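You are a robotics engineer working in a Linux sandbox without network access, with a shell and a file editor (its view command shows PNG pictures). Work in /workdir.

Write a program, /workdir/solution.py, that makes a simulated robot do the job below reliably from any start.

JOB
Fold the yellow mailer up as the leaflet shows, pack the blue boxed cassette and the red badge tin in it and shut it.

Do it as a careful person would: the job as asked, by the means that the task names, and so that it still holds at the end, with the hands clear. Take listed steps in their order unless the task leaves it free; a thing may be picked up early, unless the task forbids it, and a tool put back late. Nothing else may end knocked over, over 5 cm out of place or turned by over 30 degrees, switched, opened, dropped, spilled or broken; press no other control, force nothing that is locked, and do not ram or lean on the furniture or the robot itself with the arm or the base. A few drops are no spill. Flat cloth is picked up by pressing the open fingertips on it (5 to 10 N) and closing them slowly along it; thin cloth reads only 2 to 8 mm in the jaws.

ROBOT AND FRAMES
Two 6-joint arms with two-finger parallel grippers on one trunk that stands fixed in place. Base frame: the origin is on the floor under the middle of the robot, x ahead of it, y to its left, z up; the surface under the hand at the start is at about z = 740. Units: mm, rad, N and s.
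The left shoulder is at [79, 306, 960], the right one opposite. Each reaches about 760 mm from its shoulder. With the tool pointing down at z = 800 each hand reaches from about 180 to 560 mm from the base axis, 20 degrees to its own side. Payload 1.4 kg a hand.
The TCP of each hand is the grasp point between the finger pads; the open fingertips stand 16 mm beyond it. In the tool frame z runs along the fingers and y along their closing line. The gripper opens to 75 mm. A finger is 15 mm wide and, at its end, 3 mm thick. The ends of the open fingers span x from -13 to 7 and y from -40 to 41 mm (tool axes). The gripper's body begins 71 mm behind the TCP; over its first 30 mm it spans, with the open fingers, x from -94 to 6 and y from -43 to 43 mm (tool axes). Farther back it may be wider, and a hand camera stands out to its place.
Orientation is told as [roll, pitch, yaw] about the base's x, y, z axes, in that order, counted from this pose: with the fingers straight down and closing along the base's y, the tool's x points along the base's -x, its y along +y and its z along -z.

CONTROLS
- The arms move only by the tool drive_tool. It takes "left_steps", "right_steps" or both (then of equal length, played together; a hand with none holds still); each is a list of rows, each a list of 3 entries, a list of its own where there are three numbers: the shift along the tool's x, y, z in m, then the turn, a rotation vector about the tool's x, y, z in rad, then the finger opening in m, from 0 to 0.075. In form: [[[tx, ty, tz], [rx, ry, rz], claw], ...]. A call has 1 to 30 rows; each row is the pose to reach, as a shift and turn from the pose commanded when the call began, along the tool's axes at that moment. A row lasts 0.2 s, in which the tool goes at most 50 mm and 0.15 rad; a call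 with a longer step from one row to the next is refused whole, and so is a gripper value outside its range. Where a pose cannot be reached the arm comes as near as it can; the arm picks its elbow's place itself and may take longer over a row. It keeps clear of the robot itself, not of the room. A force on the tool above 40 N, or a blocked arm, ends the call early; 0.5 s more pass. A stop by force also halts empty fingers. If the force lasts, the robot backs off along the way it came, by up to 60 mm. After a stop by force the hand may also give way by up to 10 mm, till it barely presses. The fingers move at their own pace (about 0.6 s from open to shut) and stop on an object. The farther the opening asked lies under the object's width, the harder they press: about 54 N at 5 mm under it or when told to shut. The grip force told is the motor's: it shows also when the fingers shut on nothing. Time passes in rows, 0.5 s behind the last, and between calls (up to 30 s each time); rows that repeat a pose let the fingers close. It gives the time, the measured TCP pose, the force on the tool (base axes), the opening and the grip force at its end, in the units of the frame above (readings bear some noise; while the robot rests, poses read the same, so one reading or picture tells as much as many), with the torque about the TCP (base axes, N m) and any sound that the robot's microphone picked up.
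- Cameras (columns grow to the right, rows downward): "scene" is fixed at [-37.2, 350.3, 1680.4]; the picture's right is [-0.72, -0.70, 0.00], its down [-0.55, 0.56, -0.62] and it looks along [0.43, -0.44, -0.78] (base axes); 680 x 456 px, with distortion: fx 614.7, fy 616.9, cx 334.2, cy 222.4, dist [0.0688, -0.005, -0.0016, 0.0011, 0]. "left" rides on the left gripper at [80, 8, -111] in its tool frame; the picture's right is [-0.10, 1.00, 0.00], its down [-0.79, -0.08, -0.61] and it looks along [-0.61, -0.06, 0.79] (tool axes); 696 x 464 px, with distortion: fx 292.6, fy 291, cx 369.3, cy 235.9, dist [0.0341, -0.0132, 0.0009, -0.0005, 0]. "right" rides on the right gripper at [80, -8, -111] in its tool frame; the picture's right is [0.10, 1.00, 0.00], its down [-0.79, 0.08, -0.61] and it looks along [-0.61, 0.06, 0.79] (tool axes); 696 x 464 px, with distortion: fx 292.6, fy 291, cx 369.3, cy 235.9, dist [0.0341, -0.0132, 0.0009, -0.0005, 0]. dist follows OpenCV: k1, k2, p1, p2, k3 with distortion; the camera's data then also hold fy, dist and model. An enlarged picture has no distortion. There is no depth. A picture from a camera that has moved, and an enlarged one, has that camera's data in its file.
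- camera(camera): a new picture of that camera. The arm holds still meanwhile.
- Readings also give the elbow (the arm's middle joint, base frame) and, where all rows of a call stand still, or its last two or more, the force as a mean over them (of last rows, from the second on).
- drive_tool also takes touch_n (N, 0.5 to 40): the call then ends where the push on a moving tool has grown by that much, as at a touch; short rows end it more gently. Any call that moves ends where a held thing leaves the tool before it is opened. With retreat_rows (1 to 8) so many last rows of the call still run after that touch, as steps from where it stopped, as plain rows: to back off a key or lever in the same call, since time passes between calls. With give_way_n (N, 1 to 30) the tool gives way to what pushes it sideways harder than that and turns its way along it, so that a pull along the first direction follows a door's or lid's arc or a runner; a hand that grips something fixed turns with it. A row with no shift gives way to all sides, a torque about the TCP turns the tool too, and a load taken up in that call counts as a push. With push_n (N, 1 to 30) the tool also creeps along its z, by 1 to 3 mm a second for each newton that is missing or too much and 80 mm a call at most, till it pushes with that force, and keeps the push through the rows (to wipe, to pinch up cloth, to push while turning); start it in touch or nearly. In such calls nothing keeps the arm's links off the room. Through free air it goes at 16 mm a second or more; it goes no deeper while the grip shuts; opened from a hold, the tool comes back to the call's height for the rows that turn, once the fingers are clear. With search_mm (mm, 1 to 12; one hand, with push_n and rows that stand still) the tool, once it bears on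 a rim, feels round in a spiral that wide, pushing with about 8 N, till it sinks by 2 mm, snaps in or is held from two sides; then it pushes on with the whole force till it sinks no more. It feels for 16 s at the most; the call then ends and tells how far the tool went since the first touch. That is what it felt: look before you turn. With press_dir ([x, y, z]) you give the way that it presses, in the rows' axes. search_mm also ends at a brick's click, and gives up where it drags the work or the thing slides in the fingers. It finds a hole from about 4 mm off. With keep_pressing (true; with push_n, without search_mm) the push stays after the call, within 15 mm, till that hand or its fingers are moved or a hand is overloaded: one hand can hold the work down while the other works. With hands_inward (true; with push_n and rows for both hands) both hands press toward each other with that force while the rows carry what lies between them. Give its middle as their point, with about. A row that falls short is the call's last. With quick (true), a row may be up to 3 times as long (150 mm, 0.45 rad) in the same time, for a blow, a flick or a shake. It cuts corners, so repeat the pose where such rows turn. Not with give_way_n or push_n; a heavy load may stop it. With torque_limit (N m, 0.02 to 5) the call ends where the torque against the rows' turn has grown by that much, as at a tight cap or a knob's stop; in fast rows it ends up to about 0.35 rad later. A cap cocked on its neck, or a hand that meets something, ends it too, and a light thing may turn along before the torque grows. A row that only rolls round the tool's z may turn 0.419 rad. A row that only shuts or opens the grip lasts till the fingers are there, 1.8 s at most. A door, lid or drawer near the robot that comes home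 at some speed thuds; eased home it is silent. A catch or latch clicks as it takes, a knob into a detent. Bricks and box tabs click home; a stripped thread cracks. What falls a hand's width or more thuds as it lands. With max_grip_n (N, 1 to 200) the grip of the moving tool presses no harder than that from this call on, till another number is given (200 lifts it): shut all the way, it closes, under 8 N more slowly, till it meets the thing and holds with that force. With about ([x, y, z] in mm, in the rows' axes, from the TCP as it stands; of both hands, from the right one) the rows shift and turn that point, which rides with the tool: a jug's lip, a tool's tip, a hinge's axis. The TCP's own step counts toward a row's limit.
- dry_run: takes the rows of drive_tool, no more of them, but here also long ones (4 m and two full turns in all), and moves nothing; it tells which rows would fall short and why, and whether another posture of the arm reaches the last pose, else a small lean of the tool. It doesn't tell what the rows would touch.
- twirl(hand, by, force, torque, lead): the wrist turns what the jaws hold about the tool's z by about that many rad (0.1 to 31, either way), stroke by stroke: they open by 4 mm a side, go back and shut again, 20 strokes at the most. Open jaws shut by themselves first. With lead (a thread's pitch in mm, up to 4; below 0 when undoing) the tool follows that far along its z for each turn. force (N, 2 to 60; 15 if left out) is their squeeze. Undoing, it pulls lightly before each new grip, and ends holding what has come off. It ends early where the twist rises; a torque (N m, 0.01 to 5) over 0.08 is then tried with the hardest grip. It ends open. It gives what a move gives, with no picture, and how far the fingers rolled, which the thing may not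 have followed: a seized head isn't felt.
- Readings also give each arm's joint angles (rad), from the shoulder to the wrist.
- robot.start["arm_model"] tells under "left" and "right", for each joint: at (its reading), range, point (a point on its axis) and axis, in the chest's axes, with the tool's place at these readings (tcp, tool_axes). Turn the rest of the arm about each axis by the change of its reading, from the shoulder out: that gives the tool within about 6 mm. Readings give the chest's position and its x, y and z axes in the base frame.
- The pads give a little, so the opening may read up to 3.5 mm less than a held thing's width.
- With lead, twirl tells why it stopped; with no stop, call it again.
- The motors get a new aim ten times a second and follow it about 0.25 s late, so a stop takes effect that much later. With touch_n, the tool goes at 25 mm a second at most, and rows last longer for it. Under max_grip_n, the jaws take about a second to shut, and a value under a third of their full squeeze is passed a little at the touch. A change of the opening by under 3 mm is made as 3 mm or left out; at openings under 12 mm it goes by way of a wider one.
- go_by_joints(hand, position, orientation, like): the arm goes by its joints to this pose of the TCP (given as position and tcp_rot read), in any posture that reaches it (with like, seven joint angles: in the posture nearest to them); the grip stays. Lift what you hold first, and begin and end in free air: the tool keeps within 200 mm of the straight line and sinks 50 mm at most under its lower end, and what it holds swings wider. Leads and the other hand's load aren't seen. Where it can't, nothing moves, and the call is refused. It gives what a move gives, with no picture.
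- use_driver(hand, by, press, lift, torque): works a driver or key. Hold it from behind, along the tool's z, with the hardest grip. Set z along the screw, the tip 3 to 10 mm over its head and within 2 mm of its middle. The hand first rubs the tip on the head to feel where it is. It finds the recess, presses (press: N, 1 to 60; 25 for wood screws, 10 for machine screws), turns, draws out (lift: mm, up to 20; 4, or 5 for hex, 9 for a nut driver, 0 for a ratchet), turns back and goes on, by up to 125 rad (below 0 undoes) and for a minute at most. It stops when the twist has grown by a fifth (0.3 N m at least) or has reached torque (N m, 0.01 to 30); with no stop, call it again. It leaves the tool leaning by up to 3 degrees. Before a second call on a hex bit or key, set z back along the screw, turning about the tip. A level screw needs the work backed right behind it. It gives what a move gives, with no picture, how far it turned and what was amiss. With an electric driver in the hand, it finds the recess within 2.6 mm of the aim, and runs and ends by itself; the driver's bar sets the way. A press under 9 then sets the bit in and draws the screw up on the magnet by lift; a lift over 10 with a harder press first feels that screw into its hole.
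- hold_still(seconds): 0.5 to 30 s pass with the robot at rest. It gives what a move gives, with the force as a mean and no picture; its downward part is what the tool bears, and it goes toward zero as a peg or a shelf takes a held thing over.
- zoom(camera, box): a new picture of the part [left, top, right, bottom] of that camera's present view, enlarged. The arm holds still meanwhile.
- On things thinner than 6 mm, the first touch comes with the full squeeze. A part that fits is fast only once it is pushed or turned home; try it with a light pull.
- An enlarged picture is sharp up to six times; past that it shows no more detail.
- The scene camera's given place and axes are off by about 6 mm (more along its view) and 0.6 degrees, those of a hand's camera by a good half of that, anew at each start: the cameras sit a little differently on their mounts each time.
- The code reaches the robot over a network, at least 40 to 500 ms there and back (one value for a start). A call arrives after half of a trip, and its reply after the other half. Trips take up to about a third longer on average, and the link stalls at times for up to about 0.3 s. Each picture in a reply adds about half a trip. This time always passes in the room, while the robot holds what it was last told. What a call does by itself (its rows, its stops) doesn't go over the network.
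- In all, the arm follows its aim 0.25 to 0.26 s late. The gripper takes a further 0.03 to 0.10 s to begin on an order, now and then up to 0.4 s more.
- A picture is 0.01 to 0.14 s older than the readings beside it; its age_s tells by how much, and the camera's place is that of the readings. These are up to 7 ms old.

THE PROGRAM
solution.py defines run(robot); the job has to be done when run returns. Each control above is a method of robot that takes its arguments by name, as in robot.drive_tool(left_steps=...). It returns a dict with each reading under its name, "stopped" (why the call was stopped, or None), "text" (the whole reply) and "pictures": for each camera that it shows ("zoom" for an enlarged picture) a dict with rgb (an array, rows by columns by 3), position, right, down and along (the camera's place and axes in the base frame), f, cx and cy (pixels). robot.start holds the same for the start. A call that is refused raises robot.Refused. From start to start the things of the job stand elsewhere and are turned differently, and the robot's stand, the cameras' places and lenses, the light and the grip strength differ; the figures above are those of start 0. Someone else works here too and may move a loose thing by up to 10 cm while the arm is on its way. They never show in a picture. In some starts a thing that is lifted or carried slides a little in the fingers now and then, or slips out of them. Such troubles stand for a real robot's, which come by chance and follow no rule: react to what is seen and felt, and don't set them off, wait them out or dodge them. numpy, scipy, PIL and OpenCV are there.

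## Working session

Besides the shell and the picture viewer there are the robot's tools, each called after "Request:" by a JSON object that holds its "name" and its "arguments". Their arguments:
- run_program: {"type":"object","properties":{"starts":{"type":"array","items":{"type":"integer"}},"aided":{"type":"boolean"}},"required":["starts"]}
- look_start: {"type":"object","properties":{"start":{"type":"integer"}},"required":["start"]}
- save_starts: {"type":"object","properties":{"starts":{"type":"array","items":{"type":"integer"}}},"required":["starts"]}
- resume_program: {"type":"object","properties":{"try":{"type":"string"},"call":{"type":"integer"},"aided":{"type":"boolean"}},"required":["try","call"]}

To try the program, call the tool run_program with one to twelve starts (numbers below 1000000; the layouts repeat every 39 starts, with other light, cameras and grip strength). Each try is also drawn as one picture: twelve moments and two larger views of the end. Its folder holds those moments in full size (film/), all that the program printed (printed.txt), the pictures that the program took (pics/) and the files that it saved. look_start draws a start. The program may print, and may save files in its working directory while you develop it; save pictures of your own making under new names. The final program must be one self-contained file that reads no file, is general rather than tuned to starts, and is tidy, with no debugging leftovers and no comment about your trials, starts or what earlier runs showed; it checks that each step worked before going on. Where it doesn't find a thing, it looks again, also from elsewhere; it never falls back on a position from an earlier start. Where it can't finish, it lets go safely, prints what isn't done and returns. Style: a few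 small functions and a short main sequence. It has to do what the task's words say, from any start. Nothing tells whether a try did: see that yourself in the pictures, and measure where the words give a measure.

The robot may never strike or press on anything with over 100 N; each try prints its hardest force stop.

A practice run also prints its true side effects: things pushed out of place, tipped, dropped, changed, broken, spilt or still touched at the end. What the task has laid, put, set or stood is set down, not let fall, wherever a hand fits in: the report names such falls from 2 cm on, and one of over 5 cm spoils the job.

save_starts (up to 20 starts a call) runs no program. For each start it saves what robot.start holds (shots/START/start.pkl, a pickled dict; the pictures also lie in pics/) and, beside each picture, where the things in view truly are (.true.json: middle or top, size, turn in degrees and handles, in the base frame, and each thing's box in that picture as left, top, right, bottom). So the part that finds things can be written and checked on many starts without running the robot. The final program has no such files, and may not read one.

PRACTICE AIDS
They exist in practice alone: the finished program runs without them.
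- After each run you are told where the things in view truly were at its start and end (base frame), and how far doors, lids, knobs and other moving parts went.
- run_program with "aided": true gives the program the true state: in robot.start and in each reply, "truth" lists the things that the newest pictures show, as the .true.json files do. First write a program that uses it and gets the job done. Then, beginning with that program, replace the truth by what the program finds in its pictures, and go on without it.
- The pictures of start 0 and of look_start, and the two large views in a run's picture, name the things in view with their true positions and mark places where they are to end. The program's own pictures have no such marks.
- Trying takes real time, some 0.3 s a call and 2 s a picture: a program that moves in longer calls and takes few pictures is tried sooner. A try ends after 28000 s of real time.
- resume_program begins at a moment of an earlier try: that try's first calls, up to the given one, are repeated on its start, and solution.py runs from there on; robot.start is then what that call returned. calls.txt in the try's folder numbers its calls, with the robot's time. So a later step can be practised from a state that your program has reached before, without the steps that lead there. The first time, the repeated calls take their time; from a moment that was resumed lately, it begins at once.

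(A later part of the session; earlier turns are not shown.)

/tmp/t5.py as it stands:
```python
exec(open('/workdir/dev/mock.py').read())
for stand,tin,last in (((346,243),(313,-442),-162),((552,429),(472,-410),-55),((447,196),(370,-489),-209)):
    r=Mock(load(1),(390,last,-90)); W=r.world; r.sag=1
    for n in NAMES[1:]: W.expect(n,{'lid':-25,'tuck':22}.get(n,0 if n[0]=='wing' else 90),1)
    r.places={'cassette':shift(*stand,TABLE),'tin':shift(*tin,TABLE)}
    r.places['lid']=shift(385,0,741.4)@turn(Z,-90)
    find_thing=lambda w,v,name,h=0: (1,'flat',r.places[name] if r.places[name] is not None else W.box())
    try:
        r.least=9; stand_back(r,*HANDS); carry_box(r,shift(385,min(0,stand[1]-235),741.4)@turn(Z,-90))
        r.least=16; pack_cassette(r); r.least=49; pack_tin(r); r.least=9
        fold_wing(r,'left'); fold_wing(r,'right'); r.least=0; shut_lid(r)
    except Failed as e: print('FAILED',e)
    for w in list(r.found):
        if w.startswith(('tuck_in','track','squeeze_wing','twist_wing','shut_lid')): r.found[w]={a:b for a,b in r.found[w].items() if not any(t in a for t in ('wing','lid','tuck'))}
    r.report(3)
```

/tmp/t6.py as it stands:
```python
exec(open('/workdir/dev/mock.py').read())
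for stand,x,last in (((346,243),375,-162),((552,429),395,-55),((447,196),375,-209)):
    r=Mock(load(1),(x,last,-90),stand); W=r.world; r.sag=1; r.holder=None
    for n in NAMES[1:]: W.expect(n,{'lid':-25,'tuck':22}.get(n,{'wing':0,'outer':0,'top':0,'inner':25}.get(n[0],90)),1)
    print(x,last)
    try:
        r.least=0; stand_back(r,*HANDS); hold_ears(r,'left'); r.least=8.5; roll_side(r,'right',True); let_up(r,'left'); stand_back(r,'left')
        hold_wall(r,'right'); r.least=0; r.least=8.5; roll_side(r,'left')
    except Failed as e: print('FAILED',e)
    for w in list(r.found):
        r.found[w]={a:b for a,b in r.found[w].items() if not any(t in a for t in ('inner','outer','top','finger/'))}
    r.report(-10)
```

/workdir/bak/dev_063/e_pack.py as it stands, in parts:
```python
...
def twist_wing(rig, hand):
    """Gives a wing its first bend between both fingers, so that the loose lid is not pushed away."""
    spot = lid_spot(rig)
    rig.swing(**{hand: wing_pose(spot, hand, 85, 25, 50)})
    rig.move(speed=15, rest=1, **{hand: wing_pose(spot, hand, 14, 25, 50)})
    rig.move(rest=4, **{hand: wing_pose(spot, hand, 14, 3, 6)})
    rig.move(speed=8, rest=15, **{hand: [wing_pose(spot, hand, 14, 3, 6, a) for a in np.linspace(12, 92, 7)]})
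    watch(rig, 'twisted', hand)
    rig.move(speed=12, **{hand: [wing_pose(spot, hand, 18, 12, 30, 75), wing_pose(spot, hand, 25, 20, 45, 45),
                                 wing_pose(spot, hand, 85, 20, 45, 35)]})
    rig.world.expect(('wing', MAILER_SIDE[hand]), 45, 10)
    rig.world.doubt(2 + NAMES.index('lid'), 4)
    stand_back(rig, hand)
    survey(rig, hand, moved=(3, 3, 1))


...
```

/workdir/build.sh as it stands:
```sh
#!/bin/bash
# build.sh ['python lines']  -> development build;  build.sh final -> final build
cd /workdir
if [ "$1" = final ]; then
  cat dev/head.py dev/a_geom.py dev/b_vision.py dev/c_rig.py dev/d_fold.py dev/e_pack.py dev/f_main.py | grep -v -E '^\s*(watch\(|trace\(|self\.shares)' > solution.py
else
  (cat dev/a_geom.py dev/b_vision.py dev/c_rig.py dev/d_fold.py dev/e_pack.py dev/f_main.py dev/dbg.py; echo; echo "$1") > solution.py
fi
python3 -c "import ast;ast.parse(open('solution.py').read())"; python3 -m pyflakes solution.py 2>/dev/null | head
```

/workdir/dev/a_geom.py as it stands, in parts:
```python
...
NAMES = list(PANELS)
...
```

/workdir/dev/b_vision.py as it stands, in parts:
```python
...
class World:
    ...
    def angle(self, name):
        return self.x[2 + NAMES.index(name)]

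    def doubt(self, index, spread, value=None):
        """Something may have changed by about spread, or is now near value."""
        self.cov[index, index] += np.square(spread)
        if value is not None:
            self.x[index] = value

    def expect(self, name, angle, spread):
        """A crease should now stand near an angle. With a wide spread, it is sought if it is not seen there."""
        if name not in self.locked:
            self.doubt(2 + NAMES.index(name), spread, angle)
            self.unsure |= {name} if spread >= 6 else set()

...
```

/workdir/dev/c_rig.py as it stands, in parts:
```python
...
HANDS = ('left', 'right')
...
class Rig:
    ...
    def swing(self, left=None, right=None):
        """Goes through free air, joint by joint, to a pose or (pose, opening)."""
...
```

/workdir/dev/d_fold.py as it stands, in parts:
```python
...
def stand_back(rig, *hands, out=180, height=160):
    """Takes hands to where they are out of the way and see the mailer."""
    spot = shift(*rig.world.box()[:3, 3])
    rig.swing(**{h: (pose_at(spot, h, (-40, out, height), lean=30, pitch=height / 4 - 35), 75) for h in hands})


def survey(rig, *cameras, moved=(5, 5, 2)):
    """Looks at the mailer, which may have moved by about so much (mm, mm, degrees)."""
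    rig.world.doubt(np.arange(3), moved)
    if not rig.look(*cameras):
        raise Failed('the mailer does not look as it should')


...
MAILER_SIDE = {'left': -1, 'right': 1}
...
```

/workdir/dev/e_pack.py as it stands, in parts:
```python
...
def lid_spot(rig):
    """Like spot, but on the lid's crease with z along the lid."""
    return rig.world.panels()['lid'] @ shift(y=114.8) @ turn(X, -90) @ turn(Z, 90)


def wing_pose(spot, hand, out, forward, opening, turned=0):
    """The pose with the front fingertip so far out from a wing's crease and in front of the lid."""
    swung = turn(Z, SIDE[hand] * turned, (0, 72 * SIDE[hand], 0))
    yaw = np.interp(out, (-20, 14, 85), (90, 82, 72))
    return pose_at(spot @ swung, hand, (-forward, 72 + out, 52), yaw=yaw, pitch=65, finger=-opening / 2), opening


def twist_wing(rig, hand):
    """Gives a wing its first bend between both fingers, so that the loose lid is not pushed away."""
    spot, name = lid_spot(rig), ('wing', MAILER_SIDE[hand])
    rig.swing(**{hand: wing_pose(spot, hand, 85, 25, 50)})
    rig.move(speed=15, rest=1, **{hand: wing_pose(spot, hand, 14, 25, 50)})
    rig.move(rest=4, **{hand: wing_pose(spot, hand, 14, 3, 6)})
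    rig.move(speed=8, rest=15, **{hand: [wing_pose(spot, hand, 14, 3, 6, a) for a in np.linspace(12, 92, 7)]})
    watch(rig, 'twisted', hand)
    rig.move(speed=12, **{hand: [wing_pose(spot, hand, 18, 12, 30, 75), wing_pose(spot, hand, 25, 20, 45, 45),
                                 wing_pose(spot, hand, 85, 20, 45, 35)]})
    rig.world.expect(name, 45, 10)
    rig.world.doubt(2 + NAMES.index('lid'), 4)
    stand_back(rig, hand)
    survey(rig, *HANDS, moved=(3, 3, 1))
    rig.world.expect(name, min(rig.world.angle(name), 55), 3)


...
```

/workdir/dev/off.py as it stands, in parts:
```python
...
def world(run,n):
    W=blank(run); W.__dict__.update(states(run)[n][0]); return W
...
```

```bash
cd /workdir; cp bak/dev_063/b_vision.py dev/b_vision.py; python3 - <<'E'
def sub(path, a, b):
    s=open(path).read(); assert s.count(a)==1, (path,a,s.count(a)); open(path,'w').write(s.replace(a,b))
sub('dev/e_pack.py',"""    rig.world.expect(('wing', MAILER_SIDE[hand]), 45, 10)
    rig.world.doubt(2 + NAMES.index('lid'), 4)
    stand_back(rig, hand)
    survey(rig, *HANDS, moved=(3, 3, 1))
""","""    rig.world.expect(name, 45, 10)
    rig.world.doubt(2 + NAMES.index('lid'), 4)
    stand_back(rig, hand)
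    survey(rig, *HANDS, moved=(3, 3, 1))
    rig.world.expect(name, min(rig.world.angle(name), 55), 3)
""")
sub('dev/e_pack.py',"""    spot = lid_spot(rig)
    rig.swing(**{hand: wing_pose(spot, hand, 85, 25, 50)})""","""    spot, name = lid_spot(rig), ('wing', MAILER_SIDE[hand])
    rig.swing(**{hand: wing_pose(spot, hand, 85, 25, 50)})""")
E
grep -n "< 79" dev/e_pack.py; ./build.sh "WATCH=True"; sed -i 's/,((447,196),410,-229))/)/' /tmp/t6.py; timeout 250 python3 /tmp/t6.py 2>&1 | tail -12; timeout 280 python3 /tmp/t5.py 2>&1 | tail -12
```

```text
308:    if height > 69 or rig.world.angle('lid') < 79:
hold_ears:347 l:body/lid=-0 l:body/wingL=1
roll_side:418 ARMS hand-hand=122
roll_side:419 ARMS hand-hand=112
roll_side:424 ARMS hand-hand=118
press_home:436<roll_side:425 ARMS hand-hand=120
time 289.3 pics 4
375 -209
hold_ears:350 l:body/lid=3 l:body/wingL=3
hold_ears:347 l:body/lid=-0 l:body/wingL=1
roll_side:419 ARMS hand-hand=121
lift_strip:377<roll_side:404 l:body/cassette=-9
time 288.90000000000003 pics 4
lower_lid:277<shut_lid:296 l:body/tuck=20
let_up:53<lower_lid:279 l:finger/tuck=9 l:body/tuck=6
time 311.40000000000003 pics 22
FAILED the lid does not stay right down
carry_box:474 r:finger/topR=5 r:finger/innerR=5 r:finger/front earL=5 r:finger/topL=5 r:finger/innerL=5
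carry_box:474<fold_wing:206 r:finger/topR=5 r:finger/innerR=5
twist_wing:157<fold_wing:210 ARMS hand-hand=117
track:128<tuck_in:267 r:finger/back=3 ARMS hand-fore=144
lower_lid:275<shut_lid:296 l:finger/tuck=10 l:body/tuck=20
lower_lid:277<shut_lid:296 l:body/tuck=20
let_up:53<lower_lid:279 l:finger/tuck=9 l:body/tuck=6
time 330.40000000000003 pics 25
```

Request:
{"name": "run_program", "arguments": {"starts": [39,40,2,42,43,7,49,11,53,16,18,58], "aided": true}}

```text
start 39: the program ran to its end; ended at 1282 s after 692 calls; force stops 0; side effects: none; picture: runs/064_start39/film.png
truly, at the start (base frame, mm): yellow mailer middle [363.0, -133.0, 741.0], turned -58.0 degrees; blue boxed cassette middle [447.0, 196.0, 783.0], turned -91.0 degrees; yellow mailer inside top [367.0, -130.0, 743.0], turned -58.0 degrees; red badge tin middle [370.0, -445.0, 749.0], turned -152.0 degrees; yellow mailer right front ear middle [347.0, -264.0, 741.0], turned to -0.0 degrees (shut 90.0, open 0.0); yellow mailer front wall middle [292.0, -177.0, 741.0], turned to 0.0 degrees (shut 90.0, open 0.0); yellow mailer right outer wall middle [423.0, -229.0, 741.0], turned to -0.0 degrees (shut 90.0, open 0.0); yellow mailer right wall top middle [441.0, -258.0, 741.0], turned to 0.0 degrees (shut 90.0, open 0.0); cassette stand middle [447.0, 196.0, 750.0], turned -91.0 degrees; yellow mailer right inner wall middle [459.0, -286.0, 741.0], turned to 0.0 degrees (shut 90.0, open 0.0); yellow mailer left front ear middle [238.0, -88.0, 741.0], turned to -0.0 degrees (shut 90.0, open 0.0); yellow mailer right back ear middle [489.0, -177.0, 741.0], turned to 0.0 degrees (shut 90.0, open 0.0); yellow mailer back wall middle [435.0, -88.0, 741.0], turned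 to -0.0 degrees (shut 90.0, open 0.0); yellow mailer left outer wall middle [303.0, -36.0, 741.0], turned to -0.0 degrees (shut 90.0, open 0.0); order slip middle [520.0, 680.0, 880.0], its own corners [[415.0, 754.0, 880.0], [415.0, 606.0, 880.0], [625.0, 606.0, 880.0], [625.0, 754.0, 880.0]], 99% lying open; yellow mailer left wall top middle [285.0, -7.0, 741.0], turned to 0.0 degrees (shut 90.0, open 0.0)
truly, at the end (base frame, mm): yellow mailer left wall top middle [378.0, 78.0, 803.0], turned to 88.9 degrees (shut 90.0, open 0.0); yellow mailer right wall top middle [379.0, -82.0, 803.0], turned to 84.2 degrees (shut 90.0, open 0.0); yellow mailer left outer wall middle [378.0, 81.0, 772.0], turned to 89.5 degrees (shut 90.0, open 0.0); yellow mailer right outer wall middle [379.0, -86.0, 772.0], turned to 89.6 degrees (shut 90.0, open 0.0); yellow mailer left inner wall middle [378.0, 74.0, 773.0], turned to 90.4 degrees (shut 90.0, open 0.0); yellow mailer left lid wing middle [379.0, 67.0, 778.0], turned to 97.4 degrees (shut 90.0, open 0.0); yellow mailer right inner wall middle [379.0, -79.0, 773.0], turned to 95.1 degrees (shut 90.0, open 0.0); yellow mailer right lid wing middle [380.0, -71.0, 778.0], turned to 98.6 degrees (shut 90.0, open 0.0); cassette stand middle [448.0, 196.0, 750.0], turned -91.0 degrees; yellow mailer lid middle [379.0, -2.0, 800.0], turned to 91.3 degrees (shut 90.0, open 0.0); yellow mailer front wall middle [324.0, -3.0, 772.0], turned to 89.2 degrees (shut 90.0, open 0.0); yellow mailer tuck flap middle [327.0, -3.0, 771.0], turned to 88.2 degrees (shut 90.0, open 0.0); yellow mailer back wall middle [432.0, -2.0, 772.0], turned to 91.2 degrees (shut 90.0, open 0.0)
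truly, parts that move: yellow mailer right front ear turns from 90 (shut) to 0 (open) degrees: -0 at the start, -27.9 to 166.1 on the way, 89.8 at the end; yellow mailer front wall turns from 90 (shut) to 0 (open) degrees: 0 at the start, 0 to 146.8 on the way, 89.2 at the end; yellow mailer right outer wall turns from 90 (shut) to 0 (open) degrees: -0 at the start, -0.1 to 90.7 on the way, 89.6 at the end; yellow mailer right wall top turns from 90 (shut) to 0 (open) degrees: 0 at the start, -0.3 to 98.7 on the way, 84.2 at the end; yellow mailer right inner wall turns from 90 (shut) to 0 (open) degrees: 0 at the start, 0 to 102.4 on the way, 95.1 at the end; yellow mailer left front ear turns from 90 (shut) to 0 (open) degrees: -0 at the start, -27.9 to 161 on the way, 89.5 at the end; yellow mailer right back ear turns from 90 (shut) to 0 (open) degrees: 0 at the start, -51.5 to 155.4 on the way, 89.5 at the end; yellow mailer back wall turns from 90 (shut) to 0 (open) degrees: -0 at the start, -0 to 152.8 on the way, 91.2 at the end
DONE 1281.2

start 40: the program ran to its end; ended at 1167 s after 660 calls; force stops 1, the hardest at 40 N; side effects: none; picture: runs/064_start40/film.png
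truly, at the start (base frame, mm): yellow mailer middle [380.0, -99.0, 741.0], turned -87.0 degrees; blue boxed cassette middle [346.0, 243.0, 783.0], turned -89.0 degrees; yellow mailer inside top [384.0, -98.0, 743.0], turned -87.0 degrees; red badge tin middle [313.0, -359.0, 749.0], turned 164.0 degrees; yellow mailer right front ear middle [303.0, -207.0, 741.0], turned to -0.0 degrees (shut 90.0, open 0.0); yellow mailer left front ear middle [290.0, 0.0, 741.0], turned to -0.0 degrees (shut 90.0, open 0.0); yellow mailer right wall top middle [389.0, -246.0, 741.0], turned to 0.0 degrees (shut 90.0, open 0.0); yellow mailer right outer wall middle [387.0, -213.0, 741.0], turned to -0.0 degrees (shut 90.0, open 0.0); yellow mailer right inner wall middle [391.0, -280.0, 741.0], turned to 0.0 degrees (shut 90.0, open 0.0); yellow mailer left wall top middle [371.0, 49.0, 741.0], turned to 0.0 degrees (shut 90.0, open 0.0); yellow mailer left inner wall middle [369.0, 82.0, 741.0], turned to 0.0 degrees (shut 90.0, open 0.0); yellow mailer left outer wall middle [373.0, 15.0, 741.0], turned to -0.0 degrees (shut 90.0, open 0.0); yellow mailer front wall middle [296.0, -104.0, 741.0], turned to 0.0 degrees (shut 90.0, open 0.0); yellow mailer right back ear middle [469.0, -197.0, 741.0], turned to 0.0 degrees (shut 90.0, open 0.0); yellow mailer left back ear middle [456.0, 10.0, 741.0], turned to 0.0 degrees (shut 90.0, open 0.0); cassette stand middle [346.0, 243.0, 750.0], turned -89.0 degrees
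truly, at the end (base frame, mm): yellow mailer left wall top middle [395.0, 79.0, 803.0], turned to 88.8 degrees (shut 90.0, open 0.0); yellow mailer right wall top middle [391.0, -81.0, 803.0], turned to 86.8 degrees (shut 90.0, open 0.0); cassette stand middle [348.0, 243.0, 750.0], turned -89.0 degrees; yellow mailer left outer wall middle [395.0, 82.0, 772.0], turned to 89.5 degrees (shut 90.0, open 0.0); yellow mailer right outer wall middle [391.0, -85.0, 772.0], turned to 89.6 degrees (shut 90.0, open 0.0); yellow mailer left inner wall middle [395.0, 75.0, 773.0], turned to 90.5 degrees (shut 90.0, open 0.0); yellow mailer left lid wing middle [395.0, 69.0, 778.0], turned to 95.0 degrees (shut 90.0, open 0.0); yellow mailer right inner wall middle [391.0, -78.0, 773.0], turned to 93.0 degrees (shut 90.0, open 0.0); yellow mailer right lid wing middle [392.0, -71.0, 778.0], turned to 95.5 degrees (shut 90.0, open 0.0); yellow mailer lid middle [393.0, -1.0, 800.0], turned to 91.3 degrees (shut 90.0, open 0.0); yellow mailer front wall middle [338.0, 0.0, 772.0], turned to 89.2 degrees (shut 90.0, open 0.0); yellow mailer tuck flap middle [341.0, 0.0, 771.0], turned to 88.3 degrees (shut 90.0, open 0.0); yellow mailer back wall middle [446.0, -2.0, 772.0], turned to 91.2 degrees (shut 90.0, open 0.0); mailer leaflet middle [754.0, -56.0, 873.0], turned -86.0 degrees
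truly, parts that move: yellow mailer right front ear turns from 90 (shut) to 0 (open) degrees: -0 at the start, -24 to 157.7 on the way, 89.5 at the end; yellow mailer left front ear turns from 90 (shut) to 0 (open) degrees: -0 at the start, -24 to 157.8 on the way, 89.5 at the end; yellow mailer right wall top turns from 90 (shut) to 0 (open) degrees: 0 at the start, -1.1 to 98.7 on the way, 86.8 at the end; yellow mailer right outer wall turns from 90 (shut) to 0 (open) degrees: -0 at the start, -0.1 to 90.6 on the way, 89.6 at the end; yellow mailer right inner wall turns from 90 (shut) to 0 (open) degrees: 0 at the start, -0.1 to 108.4 on the way, 93 at the end; yellow mailer left wall top turns from 90 (shut) to 0 (open) degrees: 0 at the start, -0.4 to 98.8 on the way, 88.8 at the end; yellow mailer left inner wall turns from 90 (shut) to 0 (open) degrees: 0 at the start, 0 to 105.4 on the way, 90.5 at the end; yellow mailer left outer wall turns from 90 (shut) to 0 (open) degrees: -0 at the start, -0.1 to 90.7 on the way, 89.5 at the end
DONE 1166.7

start 2: the program ran to its end; ended at 1217 s after 629 calls; force stops 0; side effects: none; picture: runs/064_start2/film.png
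truly, at the start (base frame, mm): yellow mailer middle [376.0, 76.0, 741.0], turned -71.0 degrees; blue boxed cassette middle [451.0, 380.0, 783.0], turned -90.0 degrees; yellow mailer inside top [380.0, 77.0, 743.0], turned -71.0 degrees; red badge tin middle [403.0, -278.0, 749.0], turned 153.0 degrees; yellow mailer left front ear middle [264.0, 148.0, 741.0], turned to -0.0 degrees (shut 90.0, open 0.0); yellow mailer left outer wall middle [339.0, 184.0, 741.0], turned to -0.0 degrees (shut 90.0, open 0.0); yellow mailer left wall top middle [329.0, 216.0, 741.0], turned to 0.0 degrees (shut 90.0, open 0.0); yellow mailer left inner wall middle [318.0, 248.0, 741.0], turned to 0.0 degrees (shut 90.0, open 0.0); yellow mailer front wall middle [296.0, 49.0, 741.0], turned to 0.0 degrees (shut 90.0, open 0.0); yellow mailer left back ear middle [422.0, 201.0, 741.0], turned to 0.0 degrees (shut 90.0, open 0.0); yellow mailer right front ear middle [330.0, -49.0, 741.0], turned to -0.0 degrees (shut 90.0, open 0.0); yellow mailer back wall middle [456.0, 103.0, 741.0], turned to -0.0 degrees (shut 90.0, open 0.0); yellow mailer right outer wall middle [412.0, -32.0, 741.0], turned to -0.0 degrees (shut 90.0, open 0.0); yellow mailer right wall top middle [423.0, -64.0, 741.0], turned to 0.0 degrees (shut 90.0, open 0.0); yellow mailer left lid wing middle [505.0, 219.0, 741.0], turned to 0.0 degrees (shut 90.0, open 0.0); yellow mailer right inner wall middle [433.0, -96.0, 741.0], turned to 0.0 degrees (shut 90.0, open 0.0)
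truly, at the end (base frame, mm): yellow mailer right wall top middle [381.0, -85.0, 803.0], turned to 84.4 degrees (shut 90.0, open 0.0); yellow mailer left wall top middle [384.0, 76.0, 803.0], turned to 85.8 degrees (shut 90.0, open 0.0); yellow mailer right outer wall middle [381.0, -88.0, 772.0], turned to 89.6 degrees (shut 90.0, open 0.0); yellow mailer left outer wall middle [384.0, 79.0, 772.0], turned to 89.6 degrees (shut 90.0, open 0.0); yellow mailer right inner wall middle [381.0, -81.0, 773.0], turned to 94.9 degrees (shut 90.0, open 0.0); yellow mailer right lid wing middle [382.0, -74.0, 778.0], turned to 96.2 degrees (shut 90.0, open 0.0); yellow mailer left inner wall middle [384.0, 72.0, 773.0], turned to 93.5 degrees (shut 90.0, open 0.0); yellow mailer left lid wing middle [385.0, 65.0, 778.0], turned to 95.3 degrees (shut 90.0, open 0.0); yellow mailer lid middle [383.0, -5.0, 800.0], turned to 91.3 degrees (shut 90.0, open 0.0); yellow mailer front wall middle [328.0, -4.0, 772.0], turned to 89.2 degrees (shut 90.0, open 0.0); yellow mailer tuck flap middle [331.0, -4.0, 771.0], turned to 88.3 degrees (shut 90.0, open 0.0); yellow mailer back wall middle [436.0, -6.0, 772.0], turned to 91.2 degrees (shut 90.0, open 0.0); cassette stand middle [453.0, 380.0, 750.0], turned -90.0 degrees; mailer leaflet middle [780.0, 91.0, 873.0], turned -82.0 degrees
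truly, parts that move: yellow mailer left front ear turns from 90 (shut) to 0 (open) degrees: -0 at the start, -27 to 159.8 on the way, 89.5 at the end; yellow mailer left outer wall turns from 90 (shut) to 0 (open) degrees: -0 at the start, -0.1 to 90.7 on the way, 89.6 at the end; yellow mailer left wall top turns from 90 (shut) to 0 (open) degrees: 0 at the start, -1 to 98.5 on the way, 85.8 at the end; yellow mailer left inner wall turns from 90 (shut) to 0 (open) degrees: 0 at the start, 0 to 106.1 on the way, 93.5 at the end; yellow mailer front wall turns from 90 (shut) to 0 (open) degrees: 0 at the start, 0 to 146.1 on the way, 89.2 at the end; yellow mailer left back ear turns from 90 (shut) to 0 (open) degrees: 0 at the start, -57 to 150.4 on the way, 89.5 at the end; yellow mailer right front ear turns from 90 (shut) to 0 (open) degrees: -0 at the start, -27 to 161.1 on the way, 89.5 at the end; yellow mailer back wall turns from 90 (shut) to 0 (open) degrees: -0 at the start, -0 to 154.5 on the way, 91.2 at the end
DONE 1215.8

start 42: the program ran to its end; ended at 1241 s after 653 calls; force stops 0; side effects: none; picture: runs/064_start42/film.png
truly, at the start (base frame, mm): yellow mailer middle [367.0, 29.0, 741.0], turned -87.0 degrees; blue boxed cassette middle [410.0, 371.0, 783.0], turned -91.0 degrees; yellow mailer inside top [371.0, 29.0, 743.0], turned -87.0 degrees; red badge tin middle [366.0, -248.0, 749.0], turned -176.0 degrees; yellow mailer left inner wall middle [358.0, 210.0, 741.0], turned to 0.0 degrees (shut 90.0, open 0.0); yellow mailer left wall top middle [360.0, 176.0, 741.0], turned to 0.0 degrees (shut 90.0, open 0.0); yellow mailer left outer wall middle [361.0, 143.0, 741.0], turned to -0.0 degrees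 (shut 90.0, open 0.0); yellow mailer left front ear middle [279.0, 128.0, 741.0], turned to -0.0 degrees (shut 90.0, open 0.0); yellow mailer right front ear middle [289.0, -79.0, 741.0], turned to -0.0 degrees (shut 90.0, open 0.0); yellow mailer left back ear middle [445.0, 136.0, 741.0], turned to 0.0 degrees (shut 90.0, open 0.0); cassette stand middle [410.0, 371.0, 750.0], turned -91.0 degrees; yellow mailer right outer wall middle [372.0, -85.0, 741.0], turned to -0.0 degrees (shut 90.0, open 0.0); yellow mailer front wall middle [283.0, 25.0, 741.0], turned to 0.0 degrees (shut 90.0, open 0.0); yellow mailer right wall top middle [374.0, -119.0, 741.0], turned to 0.0 degrees (shut 90.0, open 0.0); yellow mailer right inner wall middle [376.0, -152.0, 741.0], turned to 0.0 degrees (shut 90.0, open 0.0); yellow mailer left lid wing middle [530.0, 131.0, 741.0], turned to 0.0 degrees (shut 90.0, open 0.0)
truly, at the end (base frame, mm): yellow mailer left wall top middle [386.0, 82.0, 803.0], turned to 84.1 degrees (shut 90.0, open 0.0); yellow mailer right wall top middle [384.0, -78.0, 803.0], turned to 88.0 degrees (shut 90.0, open 0.0); yellow mailer left outer wall middle [386.0, 86.0, 772.0], turned to 89.6 degrees (shut 90.0, open 0.0); yellow mailer right outer wall middle [384.0, -81.0, 772.0], turned to 89.5 degrees (shut 90.0, open 0.0); yellow mailer left inner wall middle [386.0, 79.0, 773.0], turned to 95.2 degrees (shut 90.0, open 0.0); yellow mailer left lid wing middle [387.0, 72.0, 778.0], turned to 96.2 degrees (shut 90.0, open 0.0); yellow mailer right inner wall middle [384.0, -74.0, 773.0], turned to 91.3 degrees (shut 90.0, open 0.0); yellow mailer right lid wing middle [385.0, -67.0, 778.0], turned to 96.2 degrees (shut 90.0, open 0.0);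 yellow mailer lid middle [385.0, 2.0, 800.0], turned to 91.3 degrees (shut 90.0, open 0.0); yellow mailer front wall middle [331.0, 3.0, 772.0], turned to 89.2 degrees (shut 90.0, open 0.0); yellow mailer tuck flap middle [334.0, 3.0, 771.0], turned to 88.3 degrees (shut 90.0, open 0.0); yellow mailer back wall middle [438.0, 2.0, 772.0], turned to 91.2 degrees (shut 90.0, open 0.0); cassette stand middle [411.0, 371.0, 750.0], turned -91.0 degrees
truly, parts that move: yellow mailer left inner wall turns from 90 (shut) to 0 (open) degrees: 0 at the start, 0 to 101.3 on the way, 95.2 at the end; yellow mailer left wall top turns from 90 (shut) to 0 (open) degrees: 0 at the start, -0.5 to 99.2 on the way, 84.1 at the end; yellow mailer left outer wall turns from 90 (shut) to 0 (open) degrees: -0 at the start, -0.1 to 90.7 on the way, 89.6 at the end; yellow mailer left front ear turns from 90 (shut) to 0 (open) degrees: -0 at the start, -25.7 to 159.7 on the way, 89.5 at the end; yellow mailer right front ear turns from 90 (shut) to 0 (open) degrees: -0 at the start, -25.7 to 156.9 on the way, 89.5 at the end; yellow mailer left back ear turns from 90 (shut) to 0 (open) degrees: 0 at the start, -53.6 to 156 on the way, 89.5 at the end; yellow mailer right outer wall turns from 90 (shut) to 0 (open) degrees: -0 at the start, -0.1 to 90.7 on the way, 89.5 at the end; yellow mailer front wall turns from 90 (shut) to 0 (open) degrees: 0 at the start, 0 to 145.6 on the way, 89.2 at the end
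DONE 1240.5

start 43: the program ran to its end; ended at 1183 s after 629 calls; force stops 0; side effects: none; picture: runs/064_start43/film.png
truly, at the start (base frame, mm): yellow mailer middle [367.0, -10.0, 741.0], turned -101.0 degrees; blue boxed cassette middle [406.0, 311.0, 783.0], turned -90.0 degrees; yellow mailer inside top [371.0, -10.0, 743.0], turned -101.0 degrees; red badge tin middle [371.0, -336.0, 749.0], turned 162.0 degrees; yellow mailer right inner wall middle [333.0, -188.0, 741.0], turned to 0.0 degrees (shut 90.0, open 0.0); yellow mailer right wall top middle [339.0, -155.0, 741.0], turned to 0.0 degrees (shut 90.0, open 0.0); yellow mailer left inner wall middle [401.0, 168.0, 741.0], turned to 0.0 degrees (shut 90.0, open 0.0); yellow mailer left wall top middle [394.0, 136.0, 741.0], turned to 0.0 degrees (shut 90.0, open 0.0); yellow mailer right outer wall middle [346.0, -122.0, 741.0], turned to -0.0 degrees (shut 90.0, open 0.0); yellow mailer left outer wall middle [388.0, 102.0, 741.0], turned to -0.0 degrees (shut 90.0, open 0.0); yellow mailer left front ear middle [304.0, 108.0, 741.0], turned to -0.0 degrees (shut 90.0, open 0.0); yellow mailer right back ear middle [429.0, -127.0, 741.0], turned to 0.0 degrees (shut 90.0, open 0.0); yellow mailer right front ear middle [266.0, -96.0, 741.0], turned to -0.0 degrees (shut 90.0, open 0.0); cassette stand middle [406.0, 311.0, 750.0], turned -90.0 degrees; yellow mailer left back ear middle [468.0, 77.0, 741.0], turned to 0.0 degrees (shut 90.0, open 0.0); yellow mailer right lid wing middle [514.0, -133.0, 741.0], turned to 0.0 degrees (shut 90.0, open 0.0)
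truly, at the end (base frame, mm): yellow mailer middle [385.0, 12.0, 741.0], turned -91.0 degrees; yellow mailer right wall top middle [384.0, -68.0, 803.0], turned to 87.9 degrees (shut 90.0, open 0.0); yellow mailer left wall top middle [387.0, 92.0, 803.0], turned to 88.6 degrees (shut 90.0, open 0.0); yellow mailer right outer wall middle [384.0, -72.0, 772.0], turned to 89.5 degrees (shut 90.0, open 0.0); yellow mailer left outer wall middle [387.0, 95.0, 772.0], turned to 89.5 degrees (shut 90.0, open 0.0); yellow mailer right inner wall middle [384.0, -64.0, 773.0], turned to 91.5 degrees (shut 90.0, open 0.0); yellow mailer right lid wing middle [385.0, -57.0, 778.0], turned to 97.7 degrees (shut 90.0, open 0.0); yellow mailer left inner wall middle [387.0, 88.0, 773.0], turned to 90.7 degrees (shut 90.0, open 0.0); yellow mailer left lid wing middle [387.0, 82.0, 778.0], turned to 95.9 degrees (shut 90.0, open 0.0); cassette stand middle [407.0, 311.0, 750.0], turned -90.0 degrees; yellow mailer lid middle [385.0, 12.0, 800.0], turned to 91.4 degrees (shut 90.0, open 0.0); yellow mailer front wall middle [331.0, 13.0, 772.0], turned to 89.2 degrees (shut 90.0, open 0.0); yellow mailer tuck flap middle [334.0, 13.0, 771.0], turned to 88.2 degrees (shut 90.0, open 0.0); yellow mailer back wall middle [439.0, 11.0, 772.0], turned to 91.2 degrees (shut 90.0, open 0.0)
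truly, parts that move: yellow mailer right inner wall turns from 90 (shut) to 0 (open) degrees: 0 at the start, 0 to 105.7 on the way, 91.5 at the end; yellow mailer right wall top turns from 90 (shut) to 0 (open) degrees: 0 at the start, -0.4 to 98.3 on the way, 87.9 at the end; yellow mailer left inner wall turns from 90 (shut) to 0 (open) degrees: 0 at the start, -0.2 to 107.1 on the way, 90.7 at the end; yellow mailer left wall top turns from 90 (shut) to 0 (open) degrees: 0 at the start, -0.4 to 98.7 on the way, 88.6 at the end; yellow mailer right outer wall turns from 90 (shut) to 0 (open) degrees: -0 at the start, -0.1 to 90.7 on the way, 89.5 at the end; yellow mailer left outer wall turns from 90 (shut) to 0 (open) degrees: -0 at the start, -0.1 to 90.7 on the way, 89.5 at the end; yellow mailer left front ear turns from 90 (shut) to 0 (open) degrees: -0 at the start, -21.3 to 156.6 on the way, 89.5 at the end; yellow mailer right back ear turns from 90 (shut) to 0 (open) degrees: 0 at the start, -50.9 to 152.1 on the way, 89.5 at the end
DONE 1182.9

start 7: the program ran to its end; ended at 1320 s after 726 calls; force stops 2, the hardest at 48 N; side effects: none; picture: runs/064_start7/film.png
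truly, at the start (base frame, mm): yellow mailer middle [464.0, 51.0, 741.0], turned -108.0 degrees; blue boxed cassette middle [552.0, 429.0, 783.0], turned -91.0 degrees; yellow mailer inside top [467.0, 50.0, 743.0], turned -108.0 degrees; red badge tin middle [472.0, -216.0, 749.0], turned -176.0 degrees; yellow mailer right front ear middle [353.0, -22.0, 741.0], turned to -0.0 degrees (shut 90.0, open 0.0); yellow mailer right wall top middle [419.0, -90.0, 741.0], turned to 0.0 degrees (shut 90.0, open 0.0); yellow mailer right inner wall middle [408.0, -121.0, 741.0], turned to 0.0 degrees (shut 90.0, open 0.0); yellow mailer right outer wall middle [429.0, -57.0, 741.0], turned to -0.0 degrees (shut 90.0, open 0.0); yellow mailer front wall middle [383.0, 77.0, 741.0], turned to 0.0 degrees (shut 90.0, open 0.0); yellow mailer right back ear middle [511.0, -73.0, 741.0], turned to 0.0 degrees (shut 90.0, open 0.0); yellow mailer left front ear middle [416.0, 175.0, 741.0], turned to -0.0 degrees (shut 90.0, open 0.0); yellow mailer back wall middle [544.0, 26.0, 741.0], turned to -0.0 degrees (shut 90.0, open 0.0); yellow mailer left outer wall middle [498.0, 160.0, 741.0], turned to -0.0 degrees (shut 90.0, open 0.0); cassette stand middle [552.0, 429.0, 750.0], turned -91.0 degrees; yellow mailer right lid wing middle [595.0, -90.0, 741.0], turned to 0.0 degrees (shut 90.0, open 0.0); yellow mailer left wall top middle [508.0, 192.0, 741.0], turned to 0.0 degrees (shut 90.0, open 0.0)
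truly, at the end (base frame, mm): yellow mailer middle [399.0, 133.0, 741.0], turned -46.0 degrees; blue boxed cassette middle [401.0, 151.0, 751.0], turned -46.0 degrees; yellow mailer inside top [402.0, 136.0, 743.0], turned -46.0 degrees; red badge tin middle [410.0, 145.0, 769.0], turned -91.0 degrees; yellow mailer tuck flap middle [400.0, 133.0, 908.0], turned to 64.5 degrees (shut 90.0, open 0.0); yellow mailer left lid wing middle [365.0, 196.0, 848.0], turned to 96.1 degrees (shut 90.0, open 0.0); yellow mailer left wall top middle [344.0, 191.0, 803.0], turned to 85.7 degrees (shut 90.0, open 0.0); yellow mailer front wall middle [361.0, 96.0, 772.0], turned to 91.1 degrees (shut 90.0, open 0.0); yellow mailer left inner wall middle [346.0, 188.0, 773.0], turned to 93.6 degrees (shut 90.0, open 0.0); yellow mailer left outer wall middle [341.0, 193.0, 772.0], turned to 89.6 degrees (shut 90.0, open 0.0); yellow mailer lid middle [429.0, 161.0, 853.0], turned to 15.4 degrees (shut 90.0, open 0.0); yellow mailer right lid wing middle [462.0, 96.0, 848.0], turned to 96.2 degrees (shut 90.0, open 0.0); yellow mailer right wall top middle [455.0, 75.0, 802.0], turned to 93.0 degrees (shut 90.0, open 0.0); yellow mailer back wall middle [438.0, 171.0, 772.0], turned to 89.7 degrees (shut 90.0, open 0.0); yellow mailer right inner wall middle [453.0, 78.0, 772.0], turned to 86.4 degrees (shut 90.0, open 0.0); yellow mailer right outer wall middle [458.0, 73.0, 772.0], turned to 89.6 degrees (shut 90.0, open 0.0)
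truly, parts that move: yellow mailer right front ear turns from 90 (shut) to 0 (open) degrees: -0 at the start, -24.9 to 162.8 on the way, 89.8 at the end; yellow mailer right wall top turns from 90 (shut) to 0 (open) degrees: 0 at the start, -2.1 to 98.4 on the way, 93 at the end; yellow mailer right inner wall turns from 90 (shut) to 0 (open) degrees: 0 at the start, 0 to 107.4 on the way, 86.4 at the end; yellow mailer right outer wall turns from 90 (shut) to 0 (open) degrees: -0 at the start, -0.2 to 90.7 on the way, 89.6 at the end; yellow mailer front wall turns from 90 (shut) to 0 (open) degrees: 0 at the start, 0 to 145.3 on the way, 91.1 at the end; yellow mailer right back ear turns from 90 (shut) to 0 (open) degrees: 0 at the start, -57.2 to 150.6 on the way, 89.5 at the end; yellow mailer left front ear turns from 90 (shut) to 0 (open) degrees: -0 at the start, -24.9 to 154.3 on the way, 89.5 at the end; yellow mailer back wall turns from 90 (shut) to 0 (open) degrees: -0 at the start, -0.2 to 154.5 on the way, 89.7 at the end
Stopped: the fingers missed the wall. Not done: shutting the lid

start 49: the program ran to its end; ended at 1210 s after 663 calls; force stops 0; side effects: none; picture: runs/064_start49/film.png
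truly, at the start (base frame, mm): yellow mailer middle [455.0, -43.0, 741.0], turned -44.0 degrees; blue boxed cassette middle [530.0, 365.0, 783.0], turned -88.0 degrees; yellow mailer inside top [458.0, -40.0, 743.0], turned -44.0 degrees; red badge tin middle [460.0, -258.0, 749.0], turned 168.0 degrees; yellow mailer left front ear middle [323.0, -30.0, 741.0], turned to -0.0 degrees (shut 90.0, open 0.0); yellow mailer front wall middle [396.0, -103.0, 741.0], turned to 0.0 degrees (shut 90.0, open 0.0); yellow mailer left outer wall middle [374.0, 37.0, 741.0], turned to -0.0 degrees (shut 90.0, open 0.0); yellow mailer left inner wall middle [326.0, 84.0, 741.0], turned to 0.0 degrees (shut 90.0, open 0.0); yellow mailer right front ear middle [471.0, -175.0, 741.0], turned to -0.0 degrees (shut 90.0, open 0.0); yellow mailer left wall top middle [349.0, 61.0, 741.0], turned to 0.0 degrees (shut 90.0, open 0.0); yellow mailer left back ear middle [439.0, 89.0, 741.0], turned to 0.0 degrees (shut 90.0, open 0.0); yellow mailer right outer wall middle [536.0, -123.0, 741.0], turned to -0.0 degrees (shut 90.0, open 0.0); yellow mailer back wall middle [514.0, 18.0, 741.0], turned to -0.0 degrees (shut 90.0, open 0.0); yellow mailer right wall top middle [561.0, -146.0, 741.0], turned to 0.0 degrees (shut 90.0, open 0.0); yellow mailer left lid wing middle [505.0, 143.0, 741.0], turned to 0.0 degrees (shut 90.0, open 0.0); yellow mailer right inner wall middle [584.0, -170.0, 741.0], turned to 0.0 degrees (shut 90.0, open 0.0)
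truly, at the end (base frame, mm): yellow mailer right wall top middle [385.0, -90.0, 803.0], turned to 86.4 degrees (shut 90.0, open 0.0); yellow mailer left wall top middle [399.0, 70.0, 803.0], turned to 86.0 degrees (shut 90.0, open 0.0); yellow mailer right outer wall middle [384.0, -93.0, 772.0], turned to 89.6 degrees (shut 90.0, open 0.0); yellow mailer left outer wall middle [399.0, 73.0, 772.0], turned to 89.6 degrees (shut 90.0, open 0.0); yellow mailer right inner wall middle [385.0, -86.0, 773.0], turned to 92.9 degrees (shut 90.0, open 0.0); yellow mailer left inner wall middle [398.0, 66.0, 773.0], turned to 93.3 degrees (shut 90.0, open 0.0); yellow mailer right lid wing middle [387.0, -79.0, 778.0], turned to 97.5 degrees (shut 90.0, open 0.0); yellow mailer left lid wing middle [399.0, 59.0, 778.0], turned to 97.1 degrees (shut 90.0, open 0.0); yellow mailer lid middle [392.0, -10.0, 800.0], turned to 91.5 degrees (shut 90.0, open 0.0); yellow mailer front wall middle [337.0, -5.0, 772.0], turned to 89.3 degrees (shut 90.0, open 0.0); yellow mailer tuck flap middle [340.0, -6.0, 771.0], turned to 88.1 degrees (shut 90.0, open 0.0); yellow mailer back wall middle [445.0, -15.0, 772.0], turned to 91.1 degrees (shut 90.0, open 0.0); cassette stand middle [531.0, 365.0, 750.0], turned -88.0 degrees
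truly, parts that move: yellow mailer left front ear turns from 90 (shut) to 0 (open) degrees: -0 at the start, -27.1 to 155.8 on the way, 89.5 at the end; yellow mailer front wall turns from 90 (shut) to 0 (open) degrees: 0 at the start, 0 to 146.1 on the way, 89.3 at the end; yellow mailer left outer wall turns from 90 (shut) to 0 (open) degrees: -0 at the start, -0.1 to 90.7 on the way, 89.6 at the end; yellow mailer left inner wall turns from 90 (shut) to 0 (open) degrees: 0 at the start, 0 to 102.9 on the way, 93.3 at the end; yellow mailer right front ear turns from 90 (shut) to 0 (open) degrees: -0 at the start, -27.1 to 164.6 on the way, 89.6 at the end; yellow mailer left wall top turns from 90 (shut) to 0 (open) degrees: 0 at the start, -1.7 to 99.2 on the way, 86 at the end; yellow mailer left back ear turns from 90 (shut) to 0 (open) degrees: 0 at the start, -55.6 to 157.2 on the way, 89.5 at the end; yellow mailer right outer wall turns from 90 (shut) to 0 (open) degrees: -0 at the start, -0.1 to 90.9 on the way, 89.6 at the end
DONE 1209.9

start 11: the program ran to its end; ended at 1228 s after 639 calls; force stops 0; side effects: none; picture: runs/064_start11/film.png
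truly, at the start (base frame, mm): yellow mailer middle [430.0, 15.0, 741.0], turned -125.0 degrees; blue boxed cassette middle [484.0, 333.0, 783.0], turned -92.0 degrees; yellow mailer inside top [434.0, 12.0, 743.0], turned -125.0 degrees; red badge tin middle [458.0, -343.0, 749.0], turned 165.0 degrees; yellow mailer front wall middle [362.0, 63.0, 741.0], turned to 0.0 degrees (shut 90.0, open 0.0); yellow mailer left front ear middle [422.0, 147.0, 741.0], turned to -0.0 degrees (shut 90.0, open 0.0); yellow mailer right front ear middle [303.0, -22.0, 741.0], turned to -0.0 degrees (shut 90.0, open 0.0); yellow mailer left outer wall middle [496.0, 108.0, 741.0], turned to -0.0 degrees (shut 90.0, open 0.0); yellow mailer left wall top middle [515.0, 136.0, 741.0], turned to 0.0 degrees (shut 90.0, open 0.0); yellow mailer right outer wall middle [365.0, -79.0, 741.0], turned to -0.0 degrees (shut 90.0, open 0.0); yellow mailer left inner wall middle [535.0, 163.0, 741.0], turned to 0.0 degrees (shut 90.0, open 0.0); yellow mailer right wall top middle [345.0, -106.0, 741.0], turned to 0.0 degrees (shut 90.0, open 0.0); cassette stand middle [484.0, 333.0, 750.0], turned -92.0 degrees; yellow mailer back wall middle [500.0, -34.0, 741.0], turned to -0.0 degrees (shut 90.0, open 0.0); yellow mailer left back ear middle [558.0, 52.0, 741.0], turned to 0.0 degrees (shut 90.0, open 0.0); yellow mailer right inner wall middle [326.0, -134.0, 741.0], turned to 0.0 degrees (shut 90.0, open 0.0)
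truly, at the end (base frame, mm): yellow mailer right wall top middle [363.0, -88.0, 802.0], turned to 91.2 degrees (shut 90.0, open 0.0); yellow mailer left wall top middle [373.0, 73.0, 803.0], turned to 85.3 degrees (shut 90.0, open 0.0); yellow mailer right outer wall middle [363.0, -91.0, 772.0], turned to 89.6 degrees (shut 90.0, open 0.0); yellow mailer left outer wall middle [373.0, 76.0, 772.0], turned to 89.6 degrees (shut 90.0, open 0.0); yellow mailer right inner wall middle [364.0, -84.0, 772.0], turned to 88.1 degrees (shut 90.0, open 0.0); yellow mailer right lid wing middle [365.0, -77.0, 778.0], turned to 97.4 degrees (shut 90.0, open 0.0); yellow mailer left inner wall middle [372.0, 69.0, 773.0], turned to 94.0 degrees (shut 90.0, open 0.0); yellow mailer left lid wing middle [373.0, 61.0, 778.0], turned to 97.7 degrees (shut 90.0, open 0.0); yellow mailer lid middle [368.0, -7.0, 800.0], turned to 91.5 degrees (shut 90.0, open 0.0); yellow mailer front wall middle [314.0, -4.0, 772.0], turned to 89.3 degrees (shut 90.0, open 0.0); yellow mailer tuck flap middle [317.0, -5.0, 771.0], turned to 88.1 degrees (shut 90.0, open 0.0); yellow mailer back wall middle [421.0, -11.0, 772.0], turned to 91.1 degrees (shut 90.0, open 0.0); cassette stand middle [485.0, 333.0, 750.0], turned -92.0 degrees
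truly, parts that move: yellow mailer front wall turns from 90 (shut) to 0 (open) degrees: 0 at the start, 0 to 146.3 on the way, 89.3 at the end; yellow mailer left front ear turns from 90 (shut) to 0 (open) degrees: -0 at the start, -27.8 to 154.8 on the way, 89.5 at the end; yellow mailer right front ear turns from 90 (shut) to 0 (open) degrees: -0 at the start, -27.8 to 166.4 on the way, 89.6 at the end; yellow mailer left outer wall turns from 90 (shut) to 0 (open) degrees: -0 at the start, -0.1 to 90.6 on the way, 89.6 at the end; yellow mailer left wall top turns from 90 (shut) to 0 (open) degrees: 0 at the start, -1.2 to 98.8 on the way, 85.3 at the end; yellow mailer right outer wall turns from 90 (shut) to 0 (open) degrees: -0 at the start, -0.7 to 90.7 on the way, 89.6 at the end; yellow mailer left inner wall turns from 90 (shut) to 0 (open) degrees: 0 at the start, 0 to 106.4 on the way, 94 at the end; yellow mailer right wall top turns from 90 (shut) to 0 (open) degrees: 0 at the start, -2.8 to 98.6 on the way, 91.2 at the end
DONE 1226.8

start 53: the program ran to its end; ended at 1188 s after 640 calls; force stops 0; side effects: none; picture: runs/064_start53/film.png
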